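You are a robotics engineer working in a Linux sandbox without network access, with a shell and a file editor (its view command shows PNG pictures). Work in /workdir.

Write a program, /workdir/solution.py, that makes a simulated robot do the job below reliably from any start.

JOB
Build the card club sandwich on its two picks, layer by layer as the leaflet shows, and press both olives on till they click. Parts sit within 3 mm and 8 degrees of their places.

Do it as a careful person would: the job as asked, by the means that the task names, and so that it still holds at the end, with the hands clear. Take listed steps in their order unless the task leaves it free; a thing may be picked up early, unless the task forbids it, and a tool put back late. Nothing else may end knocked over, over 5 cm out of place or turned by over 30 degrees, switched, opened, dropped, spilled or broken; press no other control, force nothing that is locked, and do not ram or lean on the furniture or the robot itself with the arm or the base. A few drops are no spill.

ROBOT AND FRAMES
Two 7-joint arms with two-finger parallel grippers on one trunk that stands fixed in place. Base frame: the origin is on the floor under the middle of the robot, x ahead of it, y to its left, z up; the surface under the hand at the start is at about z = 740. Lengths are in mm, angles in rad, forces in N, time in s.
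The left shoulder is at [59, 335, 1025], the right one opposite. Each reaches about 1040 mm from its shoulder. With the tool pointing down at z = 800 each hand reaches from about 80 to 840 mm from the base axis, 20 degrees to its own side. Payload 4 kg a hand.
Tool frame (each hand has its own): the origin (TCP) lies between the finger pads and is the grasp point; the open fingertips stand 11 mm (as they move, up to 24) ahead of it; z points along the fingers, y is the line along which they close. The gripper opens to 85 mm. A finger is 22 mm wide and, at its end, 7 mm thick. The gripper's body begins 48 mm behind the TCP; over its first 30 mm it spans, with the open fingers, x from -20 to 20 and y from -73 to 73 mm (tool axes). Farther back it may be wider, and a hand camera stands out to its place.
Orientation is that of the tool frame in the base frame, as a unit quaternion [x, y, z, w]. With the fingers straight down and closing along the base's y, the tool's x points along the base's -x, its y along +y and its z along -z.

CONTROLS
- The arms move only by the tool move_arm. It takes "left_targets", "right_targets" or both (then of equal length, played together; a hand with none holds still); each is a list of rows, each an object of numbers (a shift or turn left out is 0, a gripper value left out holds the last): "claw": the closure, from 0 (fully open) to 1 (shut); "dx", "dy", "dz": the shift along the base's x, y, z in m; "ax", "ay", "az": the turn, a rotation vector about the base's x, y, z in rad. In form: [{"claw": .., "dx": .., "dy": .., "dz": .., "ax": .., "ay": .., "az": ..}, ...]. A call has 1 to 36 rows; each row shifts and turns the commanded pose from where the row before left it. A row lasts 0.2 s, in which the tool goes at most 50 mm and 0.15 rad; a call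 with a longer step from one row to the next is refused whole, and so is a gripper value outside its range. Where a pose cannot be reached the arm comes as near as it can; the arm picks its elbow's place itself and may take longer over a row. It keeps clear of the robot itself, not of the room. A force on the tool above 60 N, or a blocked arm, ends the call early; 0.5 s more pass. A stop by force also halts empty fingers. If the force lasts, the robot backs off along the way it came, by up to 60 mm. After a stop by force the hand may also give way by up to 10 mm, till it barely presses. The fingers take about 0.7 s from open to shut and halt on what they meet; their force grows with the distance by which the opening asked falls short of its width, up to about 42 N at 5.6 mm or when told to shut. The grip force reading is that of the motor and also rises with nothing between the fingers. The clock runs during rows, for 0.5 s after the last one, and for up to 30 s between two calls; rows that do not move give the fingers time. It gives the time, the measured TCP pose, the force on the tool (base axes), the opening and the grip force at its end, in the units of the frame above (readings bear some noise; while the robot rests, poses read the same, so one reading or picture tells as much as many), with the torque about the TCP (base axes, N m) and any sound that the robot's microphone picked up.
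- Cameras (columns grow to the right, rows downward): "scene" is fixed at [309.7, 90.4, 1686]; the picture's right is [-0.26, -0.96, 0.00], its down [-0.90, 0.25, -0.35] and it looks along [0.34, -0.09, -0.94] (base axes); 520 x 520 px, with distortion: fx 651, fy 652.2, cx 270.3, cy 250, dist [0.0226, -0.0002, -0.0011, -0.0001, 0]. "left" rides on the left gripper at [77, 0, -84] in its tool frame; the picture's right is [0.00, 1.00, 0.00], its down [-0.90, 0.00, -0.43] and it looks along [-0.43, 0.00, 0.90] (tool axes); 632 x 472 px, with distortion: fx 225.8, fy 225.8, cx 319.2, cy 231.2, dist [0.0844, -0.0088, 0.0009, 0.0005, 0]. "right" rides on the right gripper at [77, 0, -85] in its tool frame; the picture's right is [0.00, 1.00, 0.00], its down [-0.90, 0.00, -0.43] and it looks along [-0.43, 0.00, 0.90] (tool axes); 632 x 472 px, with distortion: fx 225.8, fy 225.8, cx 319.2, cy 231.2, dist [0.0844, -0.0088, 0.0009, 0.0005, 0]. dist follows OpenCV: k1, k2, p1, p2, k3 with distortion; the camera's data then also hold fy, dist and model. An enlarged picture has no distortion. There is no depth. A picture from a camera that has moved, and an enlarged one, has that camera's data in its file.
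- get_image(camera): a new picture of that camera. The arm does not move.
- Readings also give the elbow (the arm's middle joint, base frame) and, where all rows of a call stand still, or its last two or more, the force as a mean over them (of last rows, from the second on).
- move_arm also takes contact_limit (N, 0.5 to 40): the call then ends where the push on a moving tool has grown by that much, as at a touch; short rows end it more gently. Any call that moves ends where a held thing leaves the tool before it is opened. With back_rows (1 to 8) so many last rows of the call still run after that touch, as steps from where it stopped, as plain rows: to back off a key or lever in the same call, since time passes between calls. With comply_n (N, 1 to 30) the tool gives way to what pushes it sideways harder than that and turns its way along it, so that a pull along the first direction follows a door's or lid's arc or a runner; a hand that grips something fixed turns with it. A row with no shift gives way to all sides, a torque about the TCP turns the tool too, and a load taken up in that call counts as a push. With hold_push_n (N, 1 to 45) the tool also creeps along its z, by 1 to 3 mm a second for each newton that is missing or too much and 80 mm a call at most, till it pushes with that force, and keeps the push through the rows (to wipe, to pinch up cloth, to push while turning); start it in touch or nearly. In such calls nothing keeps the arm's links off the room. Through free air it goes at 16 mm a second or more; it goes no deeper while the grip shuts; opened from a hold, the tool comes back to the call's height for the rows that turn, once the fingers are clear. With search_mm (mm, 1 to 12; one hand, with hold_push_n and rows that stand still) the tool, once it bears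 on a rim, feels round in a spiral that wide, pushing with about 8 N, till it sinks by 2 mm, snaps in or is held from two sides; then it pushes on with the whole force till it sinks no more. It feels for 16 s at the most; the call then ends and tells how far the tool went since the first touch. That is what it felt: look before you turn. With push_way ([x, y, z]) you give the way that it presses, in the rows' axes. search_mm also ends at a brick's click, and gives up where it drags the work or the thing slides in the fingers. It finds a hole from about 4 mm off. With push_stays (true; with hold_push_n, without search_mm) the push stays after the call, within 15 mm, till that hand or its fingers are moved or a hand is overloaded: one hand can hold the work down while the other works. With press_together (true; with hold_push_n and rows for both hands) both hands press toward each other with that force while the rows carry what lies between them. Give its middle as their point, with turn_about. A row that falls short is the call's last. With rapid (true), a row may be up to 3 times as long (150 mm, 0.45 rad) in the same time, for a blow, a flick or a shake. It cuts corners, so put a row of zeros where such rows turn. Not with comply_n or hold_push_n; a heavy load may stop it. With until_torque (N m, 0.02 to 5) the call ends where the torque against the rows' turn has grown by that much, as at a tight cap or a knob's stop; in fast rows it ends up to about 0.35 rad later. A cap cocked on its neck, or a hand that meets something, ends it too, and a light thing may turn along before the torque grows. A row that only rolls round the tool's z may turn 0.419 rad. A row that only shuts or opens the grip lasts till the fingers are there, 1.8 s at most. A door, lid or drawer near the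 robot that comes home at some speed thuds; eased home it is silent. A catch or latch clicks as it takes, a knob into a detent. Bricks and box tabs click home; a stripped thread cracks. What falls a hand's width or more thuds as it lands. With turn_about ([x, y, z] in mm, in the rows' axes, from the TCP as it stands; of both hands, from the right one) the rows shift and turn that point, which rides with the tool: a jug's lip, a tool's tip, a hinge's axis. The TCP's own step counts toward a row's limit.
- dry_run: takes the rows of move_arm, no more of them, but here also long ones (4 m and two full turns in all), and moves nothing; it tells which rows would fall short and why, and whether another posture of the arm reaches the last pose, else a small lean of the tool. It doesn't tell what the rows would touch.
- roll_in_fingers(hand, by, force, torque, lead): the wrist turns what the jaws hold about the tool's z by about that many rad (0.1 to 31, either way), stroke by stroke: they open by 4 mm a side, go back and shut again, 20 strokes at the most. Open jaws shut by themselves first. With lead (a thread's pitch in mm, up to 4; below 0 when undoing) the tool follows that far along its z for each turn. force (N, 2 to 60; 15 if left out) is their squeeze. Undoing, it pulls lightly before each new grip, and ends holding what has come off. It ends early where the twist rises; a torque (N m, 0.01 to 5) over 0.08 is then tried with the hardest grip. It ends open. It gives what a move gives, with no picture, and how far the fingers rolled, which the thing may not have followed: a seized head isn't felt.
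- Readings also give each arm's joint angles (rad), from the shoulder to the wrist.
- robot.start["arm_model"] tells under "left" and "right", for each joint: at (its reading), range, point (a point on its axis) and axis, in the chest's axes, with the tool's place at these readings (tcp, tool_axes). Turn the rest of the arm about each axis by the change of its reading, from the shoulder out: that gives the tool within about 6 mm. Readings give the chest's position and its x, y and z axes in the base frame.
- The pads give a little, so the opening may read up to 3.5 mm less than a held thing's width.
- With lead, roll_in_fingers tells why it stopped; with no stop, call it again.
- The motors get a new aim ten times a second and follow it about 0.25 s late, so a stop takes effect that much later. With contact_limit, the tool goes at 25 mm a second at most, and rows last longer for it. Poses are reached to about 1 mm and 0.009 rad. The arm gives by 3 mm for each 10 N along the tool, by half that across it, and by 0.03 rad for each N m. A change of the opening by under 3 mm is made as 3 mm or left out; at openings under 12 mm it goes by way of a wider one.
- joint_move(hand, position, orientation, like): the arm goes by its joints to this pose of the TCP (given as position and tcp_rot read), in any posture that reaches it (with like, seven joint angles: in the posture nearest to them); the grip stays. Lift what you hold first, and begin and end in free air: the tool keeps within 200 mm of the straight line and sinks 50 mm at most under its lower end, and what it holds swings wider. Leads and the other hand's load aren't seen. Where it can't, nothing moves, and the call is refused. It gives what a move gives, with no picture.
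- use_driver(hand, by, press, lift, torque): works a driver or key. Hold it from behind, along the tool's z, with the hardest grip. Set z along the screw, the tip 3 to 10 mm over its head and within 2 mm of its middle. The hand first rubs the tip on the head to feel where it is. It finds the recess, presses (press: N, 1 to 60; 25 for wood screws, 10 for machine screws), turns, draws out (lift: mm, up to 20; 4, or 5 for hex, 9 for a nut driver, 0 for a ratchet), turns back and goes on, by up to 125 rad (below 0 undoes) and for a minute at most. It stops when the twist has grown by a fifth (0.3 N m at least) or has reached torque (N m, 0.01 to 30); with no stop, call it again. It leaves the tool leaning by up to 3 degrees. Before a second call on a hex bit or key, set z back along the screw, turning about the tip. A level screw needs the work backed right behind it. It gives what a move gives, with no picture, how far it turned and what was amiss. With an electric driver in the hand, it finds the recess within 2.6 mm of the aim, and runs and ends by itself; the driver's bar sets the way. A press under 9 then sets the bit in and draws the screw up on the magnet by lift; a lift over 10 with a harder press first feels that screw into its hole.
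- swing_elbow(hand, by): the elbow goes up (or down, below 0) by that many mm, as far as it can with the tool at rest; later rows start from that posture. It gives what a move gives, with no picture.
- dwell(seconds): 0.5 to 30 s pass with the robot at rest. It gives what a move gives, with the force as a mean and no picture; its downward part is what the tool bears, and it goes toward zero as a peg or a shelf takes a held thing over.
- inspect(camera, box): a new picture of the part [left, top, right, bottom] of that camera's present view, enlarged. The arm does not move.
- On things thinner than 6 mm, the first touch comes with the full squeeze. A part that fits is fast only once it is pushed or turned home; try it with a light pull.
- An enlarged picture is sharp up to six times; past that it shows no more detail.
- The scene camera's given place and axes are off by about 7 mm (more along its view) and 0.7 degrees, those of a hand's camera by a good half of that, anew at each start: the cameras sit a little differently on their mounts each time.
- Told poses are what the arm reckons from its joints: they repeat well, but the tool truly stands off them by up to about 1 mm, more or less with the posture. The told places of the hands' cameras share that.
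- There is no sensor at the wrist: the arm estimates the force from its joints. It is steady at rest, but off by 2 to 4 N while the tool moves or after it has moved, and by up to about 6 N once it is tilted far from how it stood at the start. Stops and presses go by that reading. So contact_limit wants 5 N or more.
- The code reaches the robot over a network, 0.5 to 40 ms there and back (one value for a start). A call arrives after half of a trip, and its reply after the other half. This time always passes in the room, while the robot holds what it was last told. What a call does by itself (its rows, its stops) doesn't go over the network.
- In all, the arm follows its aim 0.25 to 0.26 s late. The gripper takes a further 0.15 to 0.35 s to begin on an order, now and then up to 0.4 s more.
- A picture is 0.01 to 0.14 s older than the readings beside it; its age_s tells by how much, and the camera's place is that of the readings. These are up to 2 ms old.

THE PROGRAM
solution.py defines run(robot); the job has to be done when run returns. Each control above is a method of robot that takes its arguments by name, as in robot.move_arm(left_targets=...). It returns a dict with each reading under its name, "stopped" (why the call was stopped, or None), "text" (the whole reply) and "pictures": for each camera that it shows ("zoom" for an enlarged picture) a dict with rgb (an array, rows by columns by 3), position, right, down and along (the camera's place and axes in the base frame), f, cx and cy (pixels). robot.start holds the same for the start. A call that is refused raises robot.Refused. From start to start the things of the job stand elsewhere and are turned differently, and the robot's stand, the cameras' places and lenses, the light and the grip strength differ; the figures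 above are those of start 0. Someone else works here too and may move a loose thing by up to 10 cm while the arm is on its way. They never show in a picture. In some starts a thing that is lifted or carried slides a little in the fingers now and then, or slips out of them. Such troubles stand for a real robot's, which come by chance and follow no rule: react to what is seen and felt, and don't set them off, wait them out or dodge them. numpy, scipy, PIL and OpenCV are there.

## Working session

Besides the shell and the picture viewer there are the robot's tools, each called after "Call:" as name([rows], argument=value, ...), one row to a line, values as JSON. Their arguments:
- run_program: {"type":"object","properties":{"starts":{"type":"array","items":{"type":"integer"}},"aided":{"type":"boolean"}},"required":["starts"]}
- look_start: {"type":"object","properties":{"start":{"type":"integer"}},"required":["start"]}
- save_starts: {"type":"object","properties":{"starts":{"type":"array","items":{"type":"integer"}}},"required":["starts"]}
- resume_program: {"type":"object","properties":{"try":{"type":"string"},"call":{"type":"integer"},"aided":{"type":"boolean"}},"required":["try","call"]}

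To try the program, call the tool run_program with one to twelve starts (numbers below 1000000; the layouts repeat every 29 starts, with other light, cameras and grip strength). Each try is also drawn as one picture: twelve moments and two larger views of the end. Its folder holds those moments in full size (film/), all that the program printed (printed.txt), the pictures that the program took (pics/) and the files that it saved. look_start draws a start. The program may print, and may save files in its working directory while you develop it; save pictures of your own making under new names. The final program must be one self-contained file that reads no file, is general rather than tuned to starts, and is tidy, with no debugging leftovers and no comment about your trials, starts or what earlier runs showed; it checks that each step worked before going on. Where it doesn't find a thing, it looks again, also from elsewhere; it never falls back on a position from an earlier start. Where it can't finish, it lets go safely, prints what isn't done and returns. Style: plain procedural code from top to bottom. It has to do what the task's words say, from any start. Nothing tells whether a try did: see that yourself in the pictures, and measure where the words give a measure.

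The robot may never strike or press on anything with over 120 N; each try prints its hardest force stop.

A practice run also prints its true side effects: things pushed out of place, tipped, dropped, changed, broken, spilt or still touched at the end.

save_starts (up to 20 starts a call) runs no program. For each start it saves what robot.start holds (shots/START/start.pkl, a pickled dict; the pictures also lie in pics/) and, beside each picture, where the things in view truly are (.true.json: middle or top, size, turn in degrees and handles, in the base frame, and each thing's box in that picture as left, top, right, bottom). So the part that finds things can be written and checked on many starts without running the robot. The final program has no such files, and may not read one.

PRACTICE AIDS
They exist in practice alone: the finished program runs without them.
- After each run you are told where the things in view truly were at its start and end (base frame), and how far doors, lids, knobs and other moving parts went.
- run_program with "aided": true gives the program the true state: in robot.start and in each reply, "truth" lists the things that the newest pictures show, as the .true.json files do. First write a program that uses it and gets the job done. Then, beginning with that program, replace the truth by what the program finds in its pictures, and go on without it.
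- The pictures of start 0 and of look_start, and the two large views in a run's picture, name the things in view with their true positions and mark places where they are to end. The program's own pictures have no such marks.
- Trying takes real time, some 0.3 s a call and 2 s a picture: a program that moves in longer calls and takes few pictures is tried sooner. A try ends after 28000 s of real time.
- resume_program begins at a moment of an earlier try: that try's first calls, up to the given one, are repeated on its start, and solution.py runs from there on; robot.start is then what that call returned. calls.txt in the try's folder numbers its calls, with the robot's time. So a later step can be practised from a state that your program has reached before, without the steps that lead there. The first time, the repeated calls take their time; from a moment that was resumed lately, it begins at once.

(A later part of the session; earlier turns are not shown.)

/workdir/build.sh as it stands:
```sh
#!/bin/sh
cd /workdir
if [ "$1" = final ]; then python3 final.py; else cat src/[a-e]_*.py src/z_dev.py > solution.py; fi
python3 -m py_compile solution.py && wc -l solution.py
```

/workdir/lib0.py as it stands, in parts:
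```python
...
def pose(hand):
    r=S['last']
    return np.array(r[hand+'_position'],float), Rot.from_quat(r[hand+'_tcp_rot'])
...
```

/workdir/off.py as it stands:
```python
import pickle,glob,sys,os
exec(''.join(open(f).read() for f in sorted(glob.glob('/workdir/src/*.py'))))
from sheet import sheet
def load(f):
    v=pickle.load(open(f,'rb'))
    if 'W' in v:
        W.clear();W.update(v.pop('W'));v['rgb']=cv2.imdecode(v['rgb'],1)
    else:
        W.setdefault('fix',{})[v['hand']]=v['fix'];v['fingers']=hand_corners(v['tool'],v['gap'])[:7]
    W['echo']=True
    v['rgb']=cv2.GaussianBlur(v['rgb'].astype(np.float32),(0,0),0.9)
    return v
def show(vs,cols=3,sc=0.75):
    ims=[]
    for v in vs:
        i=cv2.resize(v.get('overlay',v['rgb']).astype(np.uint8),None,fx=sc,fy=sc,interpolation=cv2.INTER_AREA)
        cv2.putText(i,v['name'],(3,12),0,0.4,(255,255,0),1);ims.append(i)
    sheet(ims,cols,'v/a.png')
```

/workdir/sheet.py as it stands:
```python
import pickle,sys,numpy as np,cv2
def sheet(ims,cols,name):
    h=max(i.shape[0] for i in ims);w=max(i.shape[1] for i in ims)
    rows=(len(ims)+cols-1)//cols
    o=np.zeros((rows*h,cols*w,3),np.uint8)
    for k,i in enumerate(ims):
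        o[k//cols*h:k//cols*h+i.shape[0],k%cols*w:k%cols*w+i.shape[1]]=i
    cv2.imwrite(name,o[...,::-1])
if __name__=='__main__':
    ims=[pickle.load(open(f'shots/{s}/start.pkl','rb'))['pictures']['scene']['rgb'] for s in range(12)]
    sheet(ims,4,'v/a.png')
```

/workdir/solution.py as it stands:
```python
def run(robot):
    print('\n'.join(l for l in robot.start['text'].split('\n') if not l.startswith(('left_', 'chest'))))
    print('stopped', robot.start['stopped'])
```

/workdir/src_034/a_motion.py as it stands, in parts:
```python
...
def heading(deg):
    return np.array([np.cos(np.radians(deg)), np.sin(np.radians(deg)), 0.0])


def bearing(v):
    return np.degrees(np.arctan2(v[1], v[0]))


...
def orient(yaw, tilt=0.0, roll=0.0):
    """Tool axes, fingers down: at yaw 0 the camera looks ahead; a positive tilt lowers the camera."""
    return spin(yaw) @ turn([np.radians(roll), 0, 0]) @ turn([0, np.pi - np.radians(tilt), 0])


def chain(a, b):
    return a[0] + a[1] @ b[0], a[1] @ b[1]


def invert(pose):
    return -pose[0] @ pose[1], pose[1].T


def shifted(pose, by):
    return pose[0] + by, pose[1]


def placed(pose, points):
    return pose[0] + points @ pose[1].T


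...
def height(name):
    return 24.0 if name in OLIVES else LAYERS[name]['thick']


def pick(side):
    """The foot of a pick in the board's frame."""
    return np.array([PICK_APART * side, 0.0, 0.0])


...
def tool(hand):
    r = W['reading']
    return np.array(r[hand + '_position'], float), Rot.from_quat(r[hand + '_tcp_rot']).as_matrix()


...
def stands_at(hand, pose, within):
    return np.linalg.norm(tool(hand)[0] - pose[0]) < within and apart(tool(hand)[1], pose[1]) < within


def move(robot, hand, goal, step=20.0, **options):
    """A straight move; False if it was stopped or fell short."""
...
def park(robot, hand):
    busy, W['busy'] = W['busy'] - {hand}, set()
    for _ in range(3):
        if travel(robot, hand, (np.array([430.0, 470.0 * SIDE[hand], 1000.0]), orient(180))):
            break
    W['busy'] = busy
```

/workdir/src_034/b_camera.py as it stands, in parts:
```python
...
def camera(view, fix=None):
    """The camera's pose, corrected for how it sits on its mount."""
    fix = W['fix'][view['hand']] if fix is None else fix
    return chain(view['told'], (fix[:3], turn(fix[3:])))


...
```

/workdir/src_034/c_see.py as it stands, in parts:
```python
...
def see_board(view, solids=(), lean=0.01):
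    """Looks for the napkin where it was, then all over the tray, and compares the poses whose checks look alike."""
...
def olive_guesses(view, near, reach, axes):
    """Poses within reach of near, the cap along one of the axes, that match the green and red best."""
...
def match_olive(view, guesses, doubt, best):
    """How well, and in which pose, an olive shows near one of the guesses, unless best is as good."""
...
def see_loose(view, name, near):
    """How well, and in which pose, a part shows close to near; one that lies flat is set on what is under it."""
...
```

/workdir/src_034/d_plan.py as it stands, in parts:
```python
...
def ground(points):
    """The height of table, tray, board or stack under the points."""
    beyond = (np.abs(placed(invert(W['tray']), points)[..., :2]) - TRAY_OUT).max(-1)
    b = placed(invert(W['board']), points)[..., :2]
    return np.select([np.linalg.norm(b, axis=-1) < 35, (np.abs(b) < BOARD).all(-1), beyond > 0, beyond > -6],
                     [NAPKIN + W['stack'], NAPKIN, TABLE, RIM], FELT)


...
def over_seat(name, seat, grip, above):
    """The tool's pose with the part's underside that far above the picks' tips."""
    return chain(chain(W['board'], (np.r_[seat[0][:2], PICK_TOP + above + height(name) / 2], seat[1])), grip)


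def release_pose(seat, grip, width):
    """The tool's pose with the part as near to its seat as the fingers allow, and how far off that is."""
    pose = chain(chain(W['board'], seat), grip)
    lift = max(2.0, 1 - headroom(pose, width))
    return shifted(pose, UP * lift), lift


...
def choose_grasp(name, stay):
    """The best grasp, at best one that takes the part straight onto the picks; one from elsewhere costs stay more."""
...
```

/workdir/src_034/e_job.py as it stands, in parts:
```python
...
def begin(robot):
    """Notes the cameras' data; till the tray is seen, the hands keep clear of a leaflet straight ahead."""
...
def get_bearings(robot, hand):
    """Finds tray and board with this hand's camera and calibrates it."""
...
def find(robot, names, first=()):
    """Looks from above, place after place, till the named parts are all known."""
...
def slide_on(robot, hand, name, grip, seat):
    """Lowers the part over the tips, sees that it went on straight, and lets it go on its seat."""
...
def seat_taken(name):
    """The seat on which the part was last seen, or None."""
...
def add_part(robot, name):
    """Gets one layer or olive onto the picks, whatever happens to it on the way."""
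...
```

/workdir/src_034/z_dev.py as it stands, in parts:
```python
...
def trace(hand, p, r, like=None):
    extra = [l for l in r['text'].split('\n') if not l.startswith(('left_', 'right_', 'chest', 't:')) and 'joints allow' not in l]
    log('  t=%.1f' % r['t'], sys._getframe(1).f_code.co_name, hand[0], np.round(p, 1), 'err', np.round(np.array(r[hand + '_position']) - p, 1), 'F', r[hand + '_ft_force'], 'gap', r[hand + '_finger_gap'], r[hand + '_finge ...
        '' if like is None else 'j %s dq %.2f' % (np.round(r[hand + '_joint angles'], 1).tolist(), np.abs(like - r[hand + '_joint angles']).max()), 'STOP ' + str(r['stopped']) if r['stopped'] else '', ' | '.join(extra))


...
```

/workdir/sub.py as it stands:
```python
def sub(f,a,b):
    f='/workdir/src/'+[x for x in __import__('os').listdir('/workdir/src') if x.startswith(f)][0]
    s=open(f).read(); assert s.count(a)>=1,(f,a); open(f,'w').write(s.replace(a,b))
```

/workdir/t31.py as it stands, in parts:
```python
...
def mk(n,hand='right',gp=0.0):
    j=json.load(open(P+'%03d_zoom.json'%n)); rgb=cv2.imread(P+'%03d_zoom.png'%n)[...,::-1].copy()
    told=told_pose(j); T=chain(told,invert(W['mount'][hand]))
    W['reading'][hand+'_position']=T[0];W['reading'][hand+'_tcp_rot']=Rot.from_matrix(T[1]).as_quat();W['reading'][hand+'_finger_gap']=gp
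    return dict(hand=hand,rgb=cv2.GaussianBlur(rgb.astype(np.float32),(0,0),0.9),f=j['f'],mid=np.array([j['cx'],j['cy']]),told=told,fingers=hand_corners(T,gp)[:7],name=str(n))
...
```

```bash
cd /workdir && grep -n -A16 "^def slide_on" src/e_job.py && sed -n '/^def thread/,/^def seat_taken/p' src/e_job.py && cat > t33.py <<'EOF'
import glob,re,numpy as np
e=[]
for f in sorted(glob.glob('runs/0*/trace.txt')):
    if int(f[5:8]) not in (22,23,24,25,28,29,34,36): continue
    L=open(f).read().split('\n')
    for i,l in enumerate(L):
        if l.startswith('== '): part=l
        if 'view' in l and 'slide_on' in l:
            n=[np.linalg.norm(eval(re.search(r'err (\[.*?\])',L[i-k]).group(1))) for k in (2,1)]
            e.append(n)
            if max(n)>2: print(f[5:-10],part,np.round(n,1))
print(len(e),np.percentile(e,[50,90,99,100],axis=0))
EOF
python3 t33.py
```

```text
224:def slide_on(robot, hand, name, grip, seat):
225-    """Lowers the part over the tips, sees that it went on straight, and lets it go on its seat."""
226-    if not (move(robot, hand, over_seat(name, seat, grip, 2.5), 3, contact_limit=6) and
227-            move(robot, hand, over_seat(name, seat, grip, -6.5), 2, contact_limit=6)):
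228-        return False
229-    pose = chain(tool(hand), invert(grip))
230-    if not see_threaded(picture(robot, hand, pose[0], 25 if name in OLIVES else 50), name, pose):
231-        return False
232-    down = release_pose(seat, grip, gap(hand))[0]
233-    if not move(robot, hand, down, 4, contact_limit=6) and tool(hand)[0][2] > down[0][2] + 3:
234-        move(robot, hand, down, 2, contact_limit=6)
235-    let_go(robot, hand)
236-    return True
237-
238-
239-def thread(robot, name, hand, grip):
240-    """Carries the held part to the board and threads it on; gives its seat, or None if it is not there."""
def thread(robot, name, hand, grip):
    """Carries the held part to the board and threads it on; gives its seat, or None if it is not there."""
    axes, looked, unseen = tool(hand)[1], False, 0
    del W['parts'][name]
    rise(robot, hand)
    for _ in range(10):
        if not holding(hand):
            break
        seen = measure_grip(robot, hand, name, grip)[0]
        grip, unseen = seen or grip, 0 if seen else unseen + 1
        cost, seat = choose_seat(hand, name, grip, gap(hand), joints(hand), clutter(name, W['board'][0]))
        log('  seat', name, cost, seat)  #DEV
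        if cost > 100 or unseen > 1:
            break
        board = W['board']
        if sabotage(robot, hand, name, 'way', outlook(hand, over_seat(name, seat, grip, 10))):  #DEV
            continue  #DEV
        if not travel(robot, hand, outlook(hand, over_seat(name, seat, grip, 10))):
            continue
        if not see_board(picture(robot, hand, board[0], 85), [held_solid(hand, name, grip)])['good']:
            if not looked and holding(hand):
                looked = find_board(robot, hand)
                continue
        looked = False
        if np.linalg.norm(W['board'][0] - board[0]) > 12 or apart(W['board'][1], board[1]) > 8:
            continue
        hover = over_seat(name, seat, grip, 10)
        if sabotage(robot, hand, name, 'near', hover):  #DEV
            continue  #DEV
        if not (move(robot, hand, hover, 10, contact_limit=8) if name in LAYERS else travel(robot, hand, hover)):
            continue
        seen, view = measure_grip(robot, hand, name, grip)
        if seen and board_stayed(view, hand, name, seen, seat):
            grip = seen
            aside = np.linalg.norm(over_seat(name, seat, grip, 10)[0] - hover[0])
            if aside < 8 and slide_on(robot, hand, name, grip, seat):
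                return seat
        if holding(hand):
            move(robot, hand, shifted(hover, UP * 8), 5)
    if holding(hand):
        set_down(robot, hand, name, grip, axes)
    else:
        log('LOST', name)  #DEV
        lose(name, tool(hand)[0])
        rise(robot, hand)
    return None


def seat_taken(name):
022_start35 == first olive 1 [0.5 2.5]
022_start41 == first olive 0 [0.7 3.6]
693 [[0.64031242 0.59160798]
 [1.02469508 0.96641662]
 [1.4350869  1.3453624 ]
 [1.62480768 3.56931366]]
```

```bash
cd /workdir && rm -rf src_035 && cp -r src src_035 && python3 - <<'EOF'
from sub import sub
sub('e_', '''    if not (move(robot, hand, over_seat(name, seat, grip, 2.5), 3, contact_limit=6) and
            move(robot, hand, over_seat(name, seat, grip, -6.5), 2, contact_limit=6)):
        return False
''', '''    entered = over_seat(name, seat, grip, -6.5)
    if not (move(robot, hand, over_seat(name, seat, grip, 2.5), 3, contact_limit=6) and
            move(robot, hand, entered, 2, contact_limit=6) and stands_at(hand, entered, 2.5)):
        return False
''')
sub('e_', '''    down = release_pose(seat, grip, gap(hand))[0]
    if not move''', '''    down = min(release_pose(seat, grip, gap(hand))[0], entered, key=lambda pose: pose[0][2])
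    if not move''')
sub('e_', '''    """Carries the held part to the board and threads it on; gives its seat, or None if it is not there."""
    axes, looked, unseen = tool(hand)[1], False, 0
''', '''    """Carries the held part to the board and threads it on; gives its seat, or None if it is not there.

    The camera tells distance least well, so after a miss the aim is set a little nearer, then a little farther.
    """
    axes, looked, unseen, aims = tool(hand)[1], False, 0, itertools.cycle((0.0, -1.8, 1.8))
''')
sub('e_', '''            if aside < 8 and slide_on(robot, hand, name, grip, seat):
''', '''            ahead = heading(bearing(-placed(invert(W['board']), camera(view)[0]) + seat[0]))
            if aside < 8 and slide_on(robot, hand, name, grip, shifted(seat, next(aims) * ahead)):
''')
sub('e_', "-placed(invert(W['board']), camera(view)[0]) + seat[0]", "seat[0] - placed(invert(W['board']), camera(view)[0])")
sub('e_', "< 5 and R[2, 2] > 0.9 else None", "< 5 and R[2, 2] > 0.97 else None")
sub('c_', '''            guesses = olive_guesses(view, near, 10, [heading(a) for a in range(0, 360, 15)] + [UP])
            quality, (p, R) = match_olive(view, guesses[:1], (4, 4, 4, 8, 8, 1), (0.0, near))
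''', '''            leans = (0, 90) if ground(near[0]) <= NAPKIN else (0, 15, 30, 45, 90)
            axes = [orient(yaw, 180 - lean)[:, 2] for lean in leans for yaw in range(0, 360, 15 if lean else 360)]
            guesses = olive_guesses(view, near, 10, axes)
            quality, (p, R) = match_olive(view, guesses[:1], (4, 4, 4, 8, 8, 1), (0.0, near))
''')
EOF
cat > t34.py <<'EOF'
from t31 import *
name='second olive'
v=mk(310); see_board(v)
rest=placed(W['board'],pick(1)+UP*OLIVE_REST); vs=[]
for n in (311,315,321,325,330,337):
    j=json.load(open(P+'%03d_zoom.json'%n))
    h='left' if n in (315,337) else 'right'
    v=mk(n,h,31 if n==330 else 0); r=see_loose(v,name,(rest,np.eye(3))); W['parts'][name]=r[1]; print(n,j['position'],'->',r[0],fmt(r[1]),seat_taken(name) is not None); vs.append(v)
    if n==330:
        pl=choose_grasp(name,0); print(pl and (pl['hand'],fmt(pl['pose']),pl['width'],pl['opening']))
show(vs,3,0.5)
EOF
python3 t34.py 2>&1 | grep -v "    fit\|    olive" | cut -c1-200
```

```text
311 [582.7, -40.3, 986.7] -> 0.9895833333333334 [640.3, -49.3, 838.7] yaw 1.3 z [-0.11, 0.46, 0.88] False
315 [565.5, -41.5, 1118.9] -> 1.0 [641.6, -49.3, 841.1] yaw 1.3 z [-0.11, 0.45, 0.88] False
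321 [567.4, 129.5, 1119.3] -> 0.96875 [637.0, -44.9, 844.5] yaw 0.9 z [-0.09, 0.48, 0.87] False
325 [565.5, -209.6, 1118.4] -> 0.9895833333333334 [640.1, -51.9, 840.5] yaw 1.5 z [-0.11, 0.41, 0.9] False
    hole 1.15
330 [640.4, -52.4, 991.6] -> 0.9895833333333334 [645.7, -48.2, 841.3] yaw 2.4 z [-0.09, 0.45, 0.89] False
  grasp second olive 4.5 right [645.7, -48.2, 856.2] yaw 100.9 z [0.0, -0.0, -1.0] 17.75
('right', '[645.7, -48.2, 856.2] yaw 100.9 z [0.0, -0.0, -1.0]', np.float64(17.75083770564821), np.float64(30.75083770564821))
337 [563.7, -51.5, 1118.9] -> 1.0 [641.4, -49.4, 840.8] yaw 1.4 z [-0.11, 0.45, 0.89] False
```

View /workdir/v/a.png

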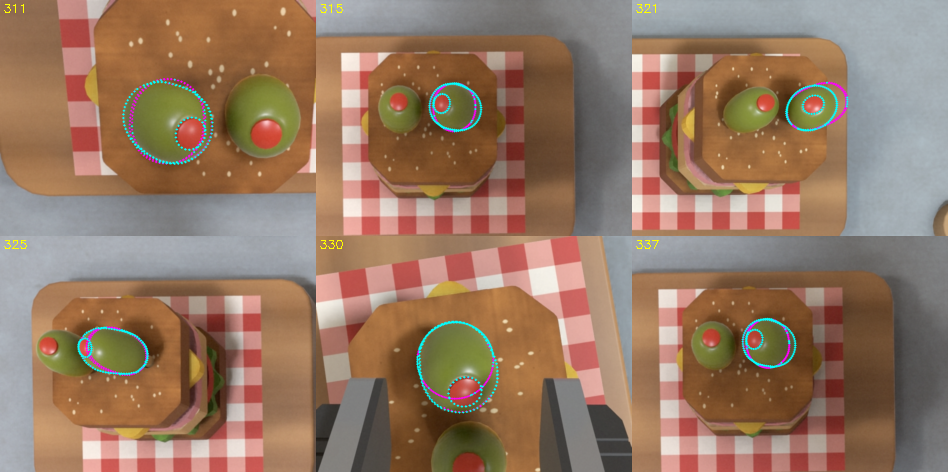

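```bash
cd /workdir && cat > harness.txt <<'EOF'


def run(robot):
    class Start: pass
    s = Start(); s.start = dict(robot.start)
    s.start['pictures'] = {h: robot.get_image(camera=h)['pictures'][h] for h in SIDE}
    begin(s)
    for hand in SIDE:
        park(robot, hand)
    to_do = (list(LAYERS) + list(OLIVES))[DONE:]
    W['stack'] += sum(height(n) for n in list(LAYERS)[:DONE])
    W['topped'] = TOPPED
    print(get_bearings(robot, 'right'), get_bearings(robot, 'left'))
    W['astray'] = True
    find(robot, to_do, [W['board'][0]])
    while to_do and add_part(robot, to_do[0]):
        to_do.pop(0)
    for hand in list(W['busy']):
        park(robot, hand)
    print('left:', to_do)
EOF
./build.sh && cat harness.txt >> solution.py && echo "DONE, TOPPED = 8, [-1.0]" >> solution.py
```

```text
1395 solution.py
```

Call:
resume_program(try="035_start704626", call=266)

```text
start 704626: the program ran to its end; ended at 602 s after 73 calls; force stops 0; side effects: none; picture: runs/038_start704626/film.png
truly, at the start (base frame, mm): sandwich board with two picks middle [645.0, -40.0, 788.0], turned -90.0 degrees; card lettuce leaf middle [705.0, -290.0, 755.0], turned -82.0 degrees; card tomato round middle [600.0, 110.0, 756.0], turned -102.0 degrees; card onion round middle [600.0, -190.0, 755.0], turned -75.0 degrees; pale card toast middle [705.0, 210.0, 757.0], turned -96.0 degrees; thick card ham middle [600.0, -290.0, 755.0], turned -80.0 degrees; thick card cheese middle [705.0, 110.0, 755.0], turned -104.0 degrees; seeded card toast middle [600.0, 210.0, 757.0], turned -85.0 degrees; wooden olive middle [798.0, -165.0, 749.0], turned -28.0 degrees; wooden olive middle [753.0, -213.0, 754.0], turned -155.0 degrees; sandwich project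 tray middle [645.0, -40.0, 748.0], turned -90.0 degrees
truly, at the end (base frame, mm): sandwich board with two picks middle [645.0, -39.0, 788.0], turned -90.0 degrees; card lettuce leaf middle [645.0, -40.0, 774.0], turned -90.0 degrees; card tomato round middle [645.0, -39.0, 780.0], turned -90.0 degrees; pale card toast middle [644.0, -39.0, 792.0], turned -90.0 degrees; thick card ham middle [644.0, -40.0, 799.0], turned -90.0 degrees; thick card cheese middle [645.0, -40.0, 804.0], turned -90.0 degrees; seeded card toast middle [644.0, -39.0, 811.0], turned -90.0 degrees; wooden olive middle [645.0, -53.0, 830.0], turned -64.0 degrees; wooden olive middle [645.0, -25.0, 830.0], turned 154.0 degrees
True True
left: []
```

```bash
cd /workdir && sed -n '/== second olive 0/,$p' runs/038_start704626/trace.txt | grep -v "fit_napkin\|    olive" | sed -E 's/ j \[[^]]*\] dq/ dq/' | cut -c1-165 | head -48; cat > t35.py <<'EOF'
# regression: the changed see_loose on earlier close looks at loose olives and at olives on the stack
from off import *
import re,io,contextlib
bad=0;n=0
for f in sorted(glob.glob('runs/03[014]*/trace.txt')):
    L=open(f).read().split('\n');part=''
    for i,l in enumerate(L):
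        if l.startswith('== '): part=' '.join(l.split()[1:3])
        if 'olive' in part and l.startswith('  view') and l.endswith('_take'):
            v=load(f[:-9]+l.split()[1]+'.pkl')
            if part not in W['parts']: continue
            near=W['parts'][part]; n+=1
            if ground(near[0])>NAPKIN:
                with contextlib.redirect_stdout(io.StringIO()): r=see_loose(v,part,near)
                print(f[5:-10],l.split()[1],fmt(near),'->',round(r[0],2),fmt(r[1]))
print(n)
EOF
python3 t35.py
```

```text
== second olive 0
  grasp second olive 3.88 right [639.2, -48.8, 855.9] yaw -77.8 z [-0.0, 0.0, -1.0] 17.73
  t=562.6 claw r [534.2, -40.3, 1010.1] err [0.0, 0.0, 0.0] F [0.9, -0.8, 0.2] gap 30.8 0.1   
  t=565.9 cross r [639.2, -48.8, 887.9] err [-0.2, 0.0, -0.2] F [0.6, -0.2, 0.3] gap 30.8 0.1 dq 0.05  
  view v017_take
    fit fit_olive match_olive [642.9, -56.5, 844.1] yaw 24.8 z [0.01, -0.02, -1.0] moved [0.32, -2.9, 6.22] hit 31 / 72
    fit fit_olive match_olive [642.9, -56.6, 844.3] yaw 24.8 z [0.01, -0.03, -1.0] moved [0.03, -0.06, 0.25] hit 35 / 72
    fit fit_olive match_olive [642.0, -51.7, 837.9] yaw 0.5 z [-0.08, 0.4, 0.91] moved [-0.24, -0.51, -1.39] hit 93 / 96
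    fit fit_olive match_olive [642.0, -51.5, 837.4] yaw 0.6 z [-0.08, 0.41, 0.91] moved [-0.04, 0.22, -0.48] hit 95 / 96
  grasp second olive 2.98 right [642.0, -51.5, 852.3] yaw -78.8 z [-0.0, 0.0, -1.0] 17.67
  t=568.1 move r [642.0, -51.5, 870.3] err [0.1, 0.5, -0.2] F [0.4, 0.3, 0.0] gap 30.8 0.0   
  t=569.6 move r [642.0, -51.5, 852.3] err [0.2, -0.5, 0.1] F [0.3, -0.2, -0.3] gap 30.8 0.0   
  t=570.7 claw r [642.2, -52.1, 852.4] err [0.0, 0.0, 0.0] F [0.4, -0.3, -0.2] gap 18.4 24.1   
  t=571.8 move r [642.2, -52.1, 883.9] err [0.2, 0.1, 0.6] F [-0.4, -1.5, 0.3] gap 18.4 23.6   
  view v018_measure_grip
    fit fit_olive see_held_olive [642.2, -52.7, 869.6] yaw -1.2 z [-0.01, 0.52, 0.85] moved [-0.03, -1.28, 0.02] hit 31 / 75
    fit fit_olive match_olive [641.2, -52.6, 867.5] yaw 1.2 z [-0.12, 0.25, 0.96] moved [-0.13, 0.39, -0.97] hit 71 / 80
    fit fit_olive match_olive [641.2, -52.7, 867.6] yaw 1.1 z [-0.11, 0.24, 0.96] moved [-0.0, -0.09, 0.12] hit 76 / 80
  held second olive [0.5, 1.2, 16.9] yaw -80.0 z [-0.26, 0.07, -0.96] change [1.11, 1.24, 1.96] 10.27
  seat second olive 1.19 [14.0, 0.0, 68.3] yaw 75.0 z [0.0, 0.0, 1.0]
  t=573.8 cross r [648.5, -52.5, 886.9] err [0.2, 0.2, -0.2] F [0.1, -0.1, 0.0] gap 18.4 24.0 dq 0.01  
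  view v019_thread
  t=574.7 cross r [644.0, -59.0, 886.9] err [-0.3, -0.4, 0.3] F [0.9, 0.2, 1.9] gap 18.4 23.6 dq 0.02  
  t=576.1 move r [644.0, -59.0, 869.0] err [0.1, -0.0, -0.2] F [-0.7, 0.6, 0.0] gap 18.4 23.9   
  view v020_measure_grip
    fit fit_olive see_held_olive [642.5, -55.1, 852.4] yaw -15.5 z [-0.0, 0.0, 1.0] moved [0.44, -0.15, -0.08] hit 80 / 82
  held second olive [0.6, 0.8, 17.0] yaw -80.1 z [-0.26, 0.07, -0.96] change [0.12, -0.45, 0.02] 0.44
    fit board_stayed thread [642.6, -40.6, 762.7] yaw -90.4 z [0.0, 0.0, 1.0] moved [0.45, 0.33, 0.14] hit 35 / 38
  t=577.5 move r [644.2, -58.6, 861.7] err [0.0, 0.3, 0.0] F [0.5, -0.9, 1.4] gap 18.4 23.8   
  t=579.3 move r [644.2, -58.6, 852.7] err [0.1, -0.3, -0.3] F [0.3, 0.0, 0.1] gap 18.4 24.3   
  view v021_slide_on
    fit fit_olive see_threaded [642.3, -55.1, 836.1] yaw -15.5 z [0.01, 0.01, 1.0] moved [-0.25, -0.17, 0.11] hit 80 / 81
    threaded second olive 0.99 [-0.25, -0.17, 0.11] 0.73
  t=580.2 move r [644.2, -58.6, 849.5] err [-0.2, -0.6, 0.0] F [0.4, -2.5, 0.8] gap 18.4 23.1   
  t=581.3 claw r [643.9, -58.9, 849.7] err [0.0, 0.0, 0.0] F [0.3, -0.8, 0.0] gap 27.1 0.1   
  t=582.5 move r [643.9, -58.9, 886.8] err [-0.1, 0.2, 0.1] F [0.6, 1.4, 1.3] gap 27.1 0.1   
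  t=583.8 claw r [643.8, -58.6, 887.1] err [0.0, 0.0, 0.0] F [0.5, 1.4, 1.1] gap 0.0 17.7   
  t=585.4 cross r [639.1, -24.8, 901.8] err [0.4, 0.0, 0.3] F [0.6, -1.0, -0.6] gap 0.0 17.0 dq 0.03  
  view v022_press
  view v023_press
    fit fit_olive see_threaded [642.4, -54.9, 831.1] yaw 0.0 z [-0.0, -0.0, 1.0] moved [0.31, -0.91, 0.77] hit 96 / 96
    threaded second olive 1.0 [0.31, -0.91, 0.77] 0.27
  t=587.7 move r [642.1, -54.0, 878.2] err [-0.4, 0.1, -0.1] F [0.0, -0.2, -0.2] gap 0.0 16.8   
  t=589.1 move r [642.1, -54.0, 869.2] err [-0.4, 0.0, 0.1] F [-0.1, 0.0, 0.6] gap 0.0 17.4   
  t=592.7 move r [642.1, -54.0, 829.8] err [1.0, 0.6, 33.0] F [-1.1, 0.9, 3.1] gap 0.0 14.0  STOP stopped in row 16 (right hand): the force on the tool changed by as
  t=594.6 move r [642.1, -54.0, 894.2] err [-1.2, -0.1, -0.7] F [0.7, -1.7, -0.9] gap 0.0 17.5   
  t=601.6 cross r [430.0, -470.0, 1000.0] err [0.0, -0.5, 0.2] F [-0.8, -0.5, -0.2] gap 0.0 18.0 dq 0.04  
030_start895773 v119_take [625.9, -155.3, 828.0] yaw 0.0 z [0.0, 0.0, 1.0] -> 0.99 [625.4, -155.5, 828.0] yaw 0.0 z [0.0, 0.0, 1.0]
031_start324084 v112_take [682.2, 29.8, 828.0] yaw -0.1 z [0.0, 0.0, 1.0] -> 0.98 [683.2, 30.4, 828.0] yaw -0.1 z [-0.0, 0.0, 1.0]
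031_start324084 v124_take [679.6, 6.9, 828.0] yaw 0.0 z [-0.0, 0.0, 1.0] -> 0.98 [679.4, 7.0, 828.0] yaw 0.1 z [0.0, -0.0, 1.0]
031_start625633 v108_take [601.2, -28.5, 828.0] yaw -0.0 z [0.0, 0.0, 1.0] -> 0.99 [600.0, -28.7, 828.0] yaw 0.0 z [0.0, 0.0, 1.0]
103
```

```bash
cd /workdir && ./build.sh && sed -i 's/itertools.cycle((0.0, -1.8, 1.8))/itertools.chain([4.0], itertools.cycle((-1.8, 1.8, 0.0)))/' solution.py && grep -c "itertools.chain(\[4.0\]" solution.py
```

```text
1395 solution.py
1
```

Call:
run_program(starts=[704626,485823,615515], aided=false)

```text
start 704626: the program ran to its end; ended at 603 s after 391 calls; force stops 0; side effects: none; picture: runs/039_start704626/film.png
truly, at the start (base frame, mm): sandwich board with two picks middle [645.0, -40.0, 788.0], turned -90.0 degrees; card lettuce leaf middle [705.0, -290.0, 755.0], turned -82.0 degrees; card tomato round middle [600.0, 110.0, 756.0], turned -102.0 degrees; card onion round middle [600.0, -190.0, 755.0], turned -75.0 degrees; pale card toast middle [705.0, 210.0, 757.0], turned -96.0 degrees; thick card ham middle [600.0, -290.0, 755.0], turned -80.0 degrees; thick card cheese middle [705.0, 110.0, 755.0], turned -104.0 degrees; seeded card toast middle [600.0, 210.0, 757.0], turned -85.0 degrees; wooden olive middle [798.0, -165.0, 749.0], turned -28.0 degrees; wooden olive middle [753.0, -213.0, 754.0], turned -155.0 degrees; sandwich project tray middle [645.0, -40.0, 748.0], turned -90.0 degrees
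truly, at the end (base frame, mm): sandwich board with two picks middle [655.0, -46.0, 788.0], turned -89.0 degrees; card lettuce leaf middle [655.0, -47.0, 774.0], turned -90.0 degrees; card tomato round middle [655.0, -47.0, 780.0], turned -89.0 degrees; card onion round middle [655.0, -47.0, 785.0], turned -89.0 degrees; pale card toast middle [655.0, -46.0, 792.0], turned -90.0 degrees; thick card ham middle [655.0, -46.0, 799.0], turned -90.0 degrees; thick card cheese middle [655.0, -46.0, 804.0], turned -89.0 degrees; seeded card toast middle [654.0, -47.0, 811.0], turned -89.0 degrees; wooden olive middle [655.0, -60.0, 830.0], turned -38.0 degrees; wooden olive middle [654.0, -32.0, 830.0], turned 152.0 degrees
The sandwich is built and both olives have clicked.

start 485823: the program ran to its end; ended at 603 s after 385 calls; force stops 0; side effects: none; picture: runs/039_start485823/film.png
truly, at the start (base frame, mm): sandwich board with two picks middle [695.0, 5.0, 788.0], turned -91.0 degrees; card lettuce leaf middle [751.0, -246.0, 755.0], turned -83.0 degrees; card tomato round middle [652.0, 156.0, 756.0], turned -103.0 degrees; card onion round middle [648.0, -144.0, 755.0], turned -76.0 degrees; pale card toast middle [759.0, 254.0, 757.0], turned -97.0 degrees; thick card ham middle [646.0, -244.0, 755.0], turned -81.0 degrees; thick card cheese middle [757.0, 154.0, 755.0], turned -105.0 degrees; seeded card toast middle [654.0, 256.0, 757.0], turned -86.0 degrees; wooden olive middle [792.0, -99.0, 754.0], turned 73.0 degrees; wooden olive middle [712.0, -164.0, 754.0], turned -178.0 degrees; sandwich project tray middle [695.0, 5.0, 748.0], turned -91.0 degrees
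truly, at the end (base frame, mm): sandwich board with two picks middle [703.0, 2.0, 788.0], turned -91.0 degrees; card lettuce leaf middle [704.0, 2.0, 774.0], turned -91.0 degrees; card tomato round middle [704.0, 1.0, 780.0], turned -91.0 degrees; card onion round middle [703.0, 2.0, 785.0], turned -91.0 degrees; pale card toast middle [704.0, 2.0, 792.0], turned -90.0 degrees; thick card ham middle [703.0, 2.0, 799.0], turned -92.0 degrees; thick card cheese middle [703.0, 2.0, 804.0], turned -92.0 degrees; seeded card toast middle [703.0, 2.0, 811.0], turned -92.0 degrees; wooden olive middle [703.0, -12.0, 830.0], turned -76.0 degrees; wooden olive middle [704.0, 16.0, 830.0], turned -99.0 degrees
The sandwich is built and both olives have clicked.

start 615515: the program ran to its end; ended at 630 s after 413 calls; force stops 0; side effects: none; picture: runs/039_start615515/film.png
truly, at the start (base frame, mm): sandwich board with two picks middle [695.0, 60.0, 788.0], turned -90.0 degrees; card lettuce leaf middle [755.0, -190.0, 755.0], turned -82.0 degrees; card tomato round middle [650.0, 210.0, 756.0], turned -102.0 degrees; card onion round middle [650.0, -90.0, 755.0], turned -75.0 degrees; pale card toast middle [755.0, 310.0, 757.0], turned -96.0 degrees; thick card ham middle [650.0, -190.0, 755.0], turned -80.0 degrees; thick card cheese middle [755.0, 210.0, 755.0], turned -104.0 degrees; seeded card toast middle [650.0, 310.0, 757.0], turned -85.0 degrees; wooden olive middle [799.0, -32.0, 754.0], turned -55.0 degrees; wooden olive middle [718.0, -93.0, 754.0], turned 105.0 degrees; sandwich project tray middle [695.0, 60.0, 748.0], turned -90.0 degrees
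truly, at the end (base frame, mm): sandwich board with two picks middle [692.0, 59.0, 788.0], turned -90.0 degrees; card lettuce leaf middle [693.0, 59.0, 774.0], turned -89.0 degrees; card tomato round middle [692.0, 59.0, 780.0], turned -90.0 degrees; card onion round middle [692.0, 60.0, 785.0], turned -90.0 degrees; pale card toast middle [692.0, 59.0, 792.0], turned -90.0 degrees; thick card ham middle [693.0, 59.0, 799.0], turned -90.0 degrees; thick card cheese middle [692.0, 60.0, 804.0], turned -89.0 degrees; seeded card toast middle [692.0, 60.0, 811.0], turned -89.0 degrees; wooden olive middle [692.0, 45.0, 830.0], turned 106.0 degrees; wooden olive middle [692.0, 73.0, 830.0], turned 76.0 degrees
The sandwich is built and both olives have clicked.
```

```bash
cd /workdir && python3 - <<'EOF'
import glob,re
for f in sorted(glob.glob('runs/039*/trace.txt')):
    L=open(f).read().split('\n'); out=[]
    for i,l in enumerate(L):
        if l.startswith('== '): out.append('\n  '+l[3:]+':')
        if l.startswith('  held') and ('board_stayed' in L[i+1] or 'fit_board' in L[i+1]):
            mv=[x for x in L[i+2:i+4] if ' move ' in x]
            out.append(' '+'/'.join('%s%s'%(eval(re.search(r'err (\[.*?\])',x).group(1))[2],'S' if 'STOP' in x else '') for x in mv))
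        if 'set down' in l or 'LOST' in l: out.append(' '+l[:9])
    print(f[5:-10],''.join(out))
EOF
```

```text
039_start485823 
  lettuce 0: -0.2/6.1S 0.1/0.7
  tomato 0: 0.4/5.4S 0.4/-0.6
  onion 0: 0.8/5.7S 0.1/0.9
  pale toast 0: 0.0/5.9S 0.6/-0.7
  ham 0: 0.4/6.3S 0.2/5.9S 0.1/-0.5
  cheese 0: -0.5/5.7S 0.1/1.9
  seeded toast 0: 0.8/6.3S 0.3/-0.3
  first olive 0: 0.3/5.8S -0.4/0.1
  second olive 0: 0.6/6.3S set down 
  second olive 1: -0.5/6.3S 0.4/0.4
039_start615515 
  lettuce 0: 0.7/6.5S 0.4/-0.3
  tomato 0: 0.5/5.7S 0.5/5.6S -0.0/1.0
  onion 0: 0.1/5.4S 0.2/2.7 -0.8/0.9
  pale toast 0: 0.1/5.5S -0.3/5.5S 0.2/1.5
  ham 0: 0.3/6.0S -0.4/1.2
  cheese 0: 0.5/5.2S 0.4/5.4S 0.1/0.0
  seeded toast 0: 1.1/6.0S 0.1/-0.6
  first olive 0: set down 
  first olive 1: -0.1/7.1S 0.1/0.2
  second olive 0: -0.1/2.9S 0.0/5.1S 0.8/-0.3
039_start704626 
  lettuce 0: -0.1/6.4S -0.2/0.1
  tomato 0: 0.4/5.7S -0.1/-0.6
  onion 0: -0.9/5.6S -0.4/1.1
  pale toast 0: 0.3/5.9S -0.5/1.2
  ham 0: 0.7/6.0S 0.1/0.8
  ham 1:
  cheese 0: -0.2/5.7S 0.3/-1.2
  seeded toast 0: 0.9/5.8S 0.5/-0.4
  seeded toast 1:
  first olive 0: -0.2/4.4 -0.7/0.8
  second olive 0: set down 
  second olive 1: -0.0/1.6
  second olive 2: -0.4/6.0S -0.2/-0.1
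```

```bash
cd /workdir && ./build.sh final && awk 'length>120' solution.py | wc -l && grep -n -E "DEV|[^.]log\(|[^.]trace|SABOT|sabot|open\(|pickle|truth|sys\." solution.py; cp solution.py final_040.py; diff final_035.py solution.py; ls runs | sed 's/.*start//' | sort -u > used.txt; for s in 880731 346873 416178 699895 425796 880178 15196 289302 162351 518626 118477 704019; do grep -x $s used.txt; done
```

```text
1299 solution.py
0
706c706,708
<             guesses = olive_guesses(view, near, 10, [heading(a) for a in range(0, 360, 15)] + [UP])
---
>             leans = (0, 90) if ground(near[0]) <= NAPKIN else (0, 15, 30, 45, 90)
>             axes = [orient(yaw, 180 - lean)[:, 2] for lean in leans for yaw in range(0, 360, 15 if lean else 360)]
>             guesses = olive_guesses(view, near, 10, axes)
1159a1162
>     entered = over_seat(name, seat, grip, -6.5)
1161c1164
<             move(robot, hand, over_seat(name, seat, grip, -6.5), 2, contact_limit=6)):
---
>             move(robot, hand, entered, 2, contact_limit=6) and stands_at(hand, entered, 2.5)):
1166c1169
<     down = release_pose(seat, grip, gap(hand))[0]
---
>     down = min(release_pose(seat, grip, gap(hand))[0], entered, key=lambda pose: pose[0][2])
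1174,1175c1177,1181
<     """Carries the held part to the board and threads it on; gives its seat, or None if it is not there."""
<     axes, looked, unseen = tool(hand)[1], False, 0
---
>     """Carries the held part to the board and threads it on; gives its seat, or None if it is not there.
> 
>     The camera tells distance least well, so after a miss the aim is set a little nearer, then a little farther.
>     """
>     axes, looked, unseen, aims = tool(hand)[1], False, 0, itertools.cycle((0.0, -1.8, 1.8))
1203c1209,1210
<             if aside < 8 and slide_on(robot, hand, name, grip, seat):
---
>             ahead = heading(bearing(seat[0] - placed(invert(W['board']), camera(view)[0])))
>             if aside < 8 and slide_on(robot, hand, name, grip, shifted(seat, next(aims) * ahead)):
1220c1227
<         return seat if np.linalg.norm((p - seat[0]) * (1, 1, 0.4)) < 5 and R[2, 2] > 0.9 else None
---
>         return seat if np.linalg.norm((p - seat[0]) * (1, 1, 0.4)) < 5 and R[2, 2] > 0.97 else None
```

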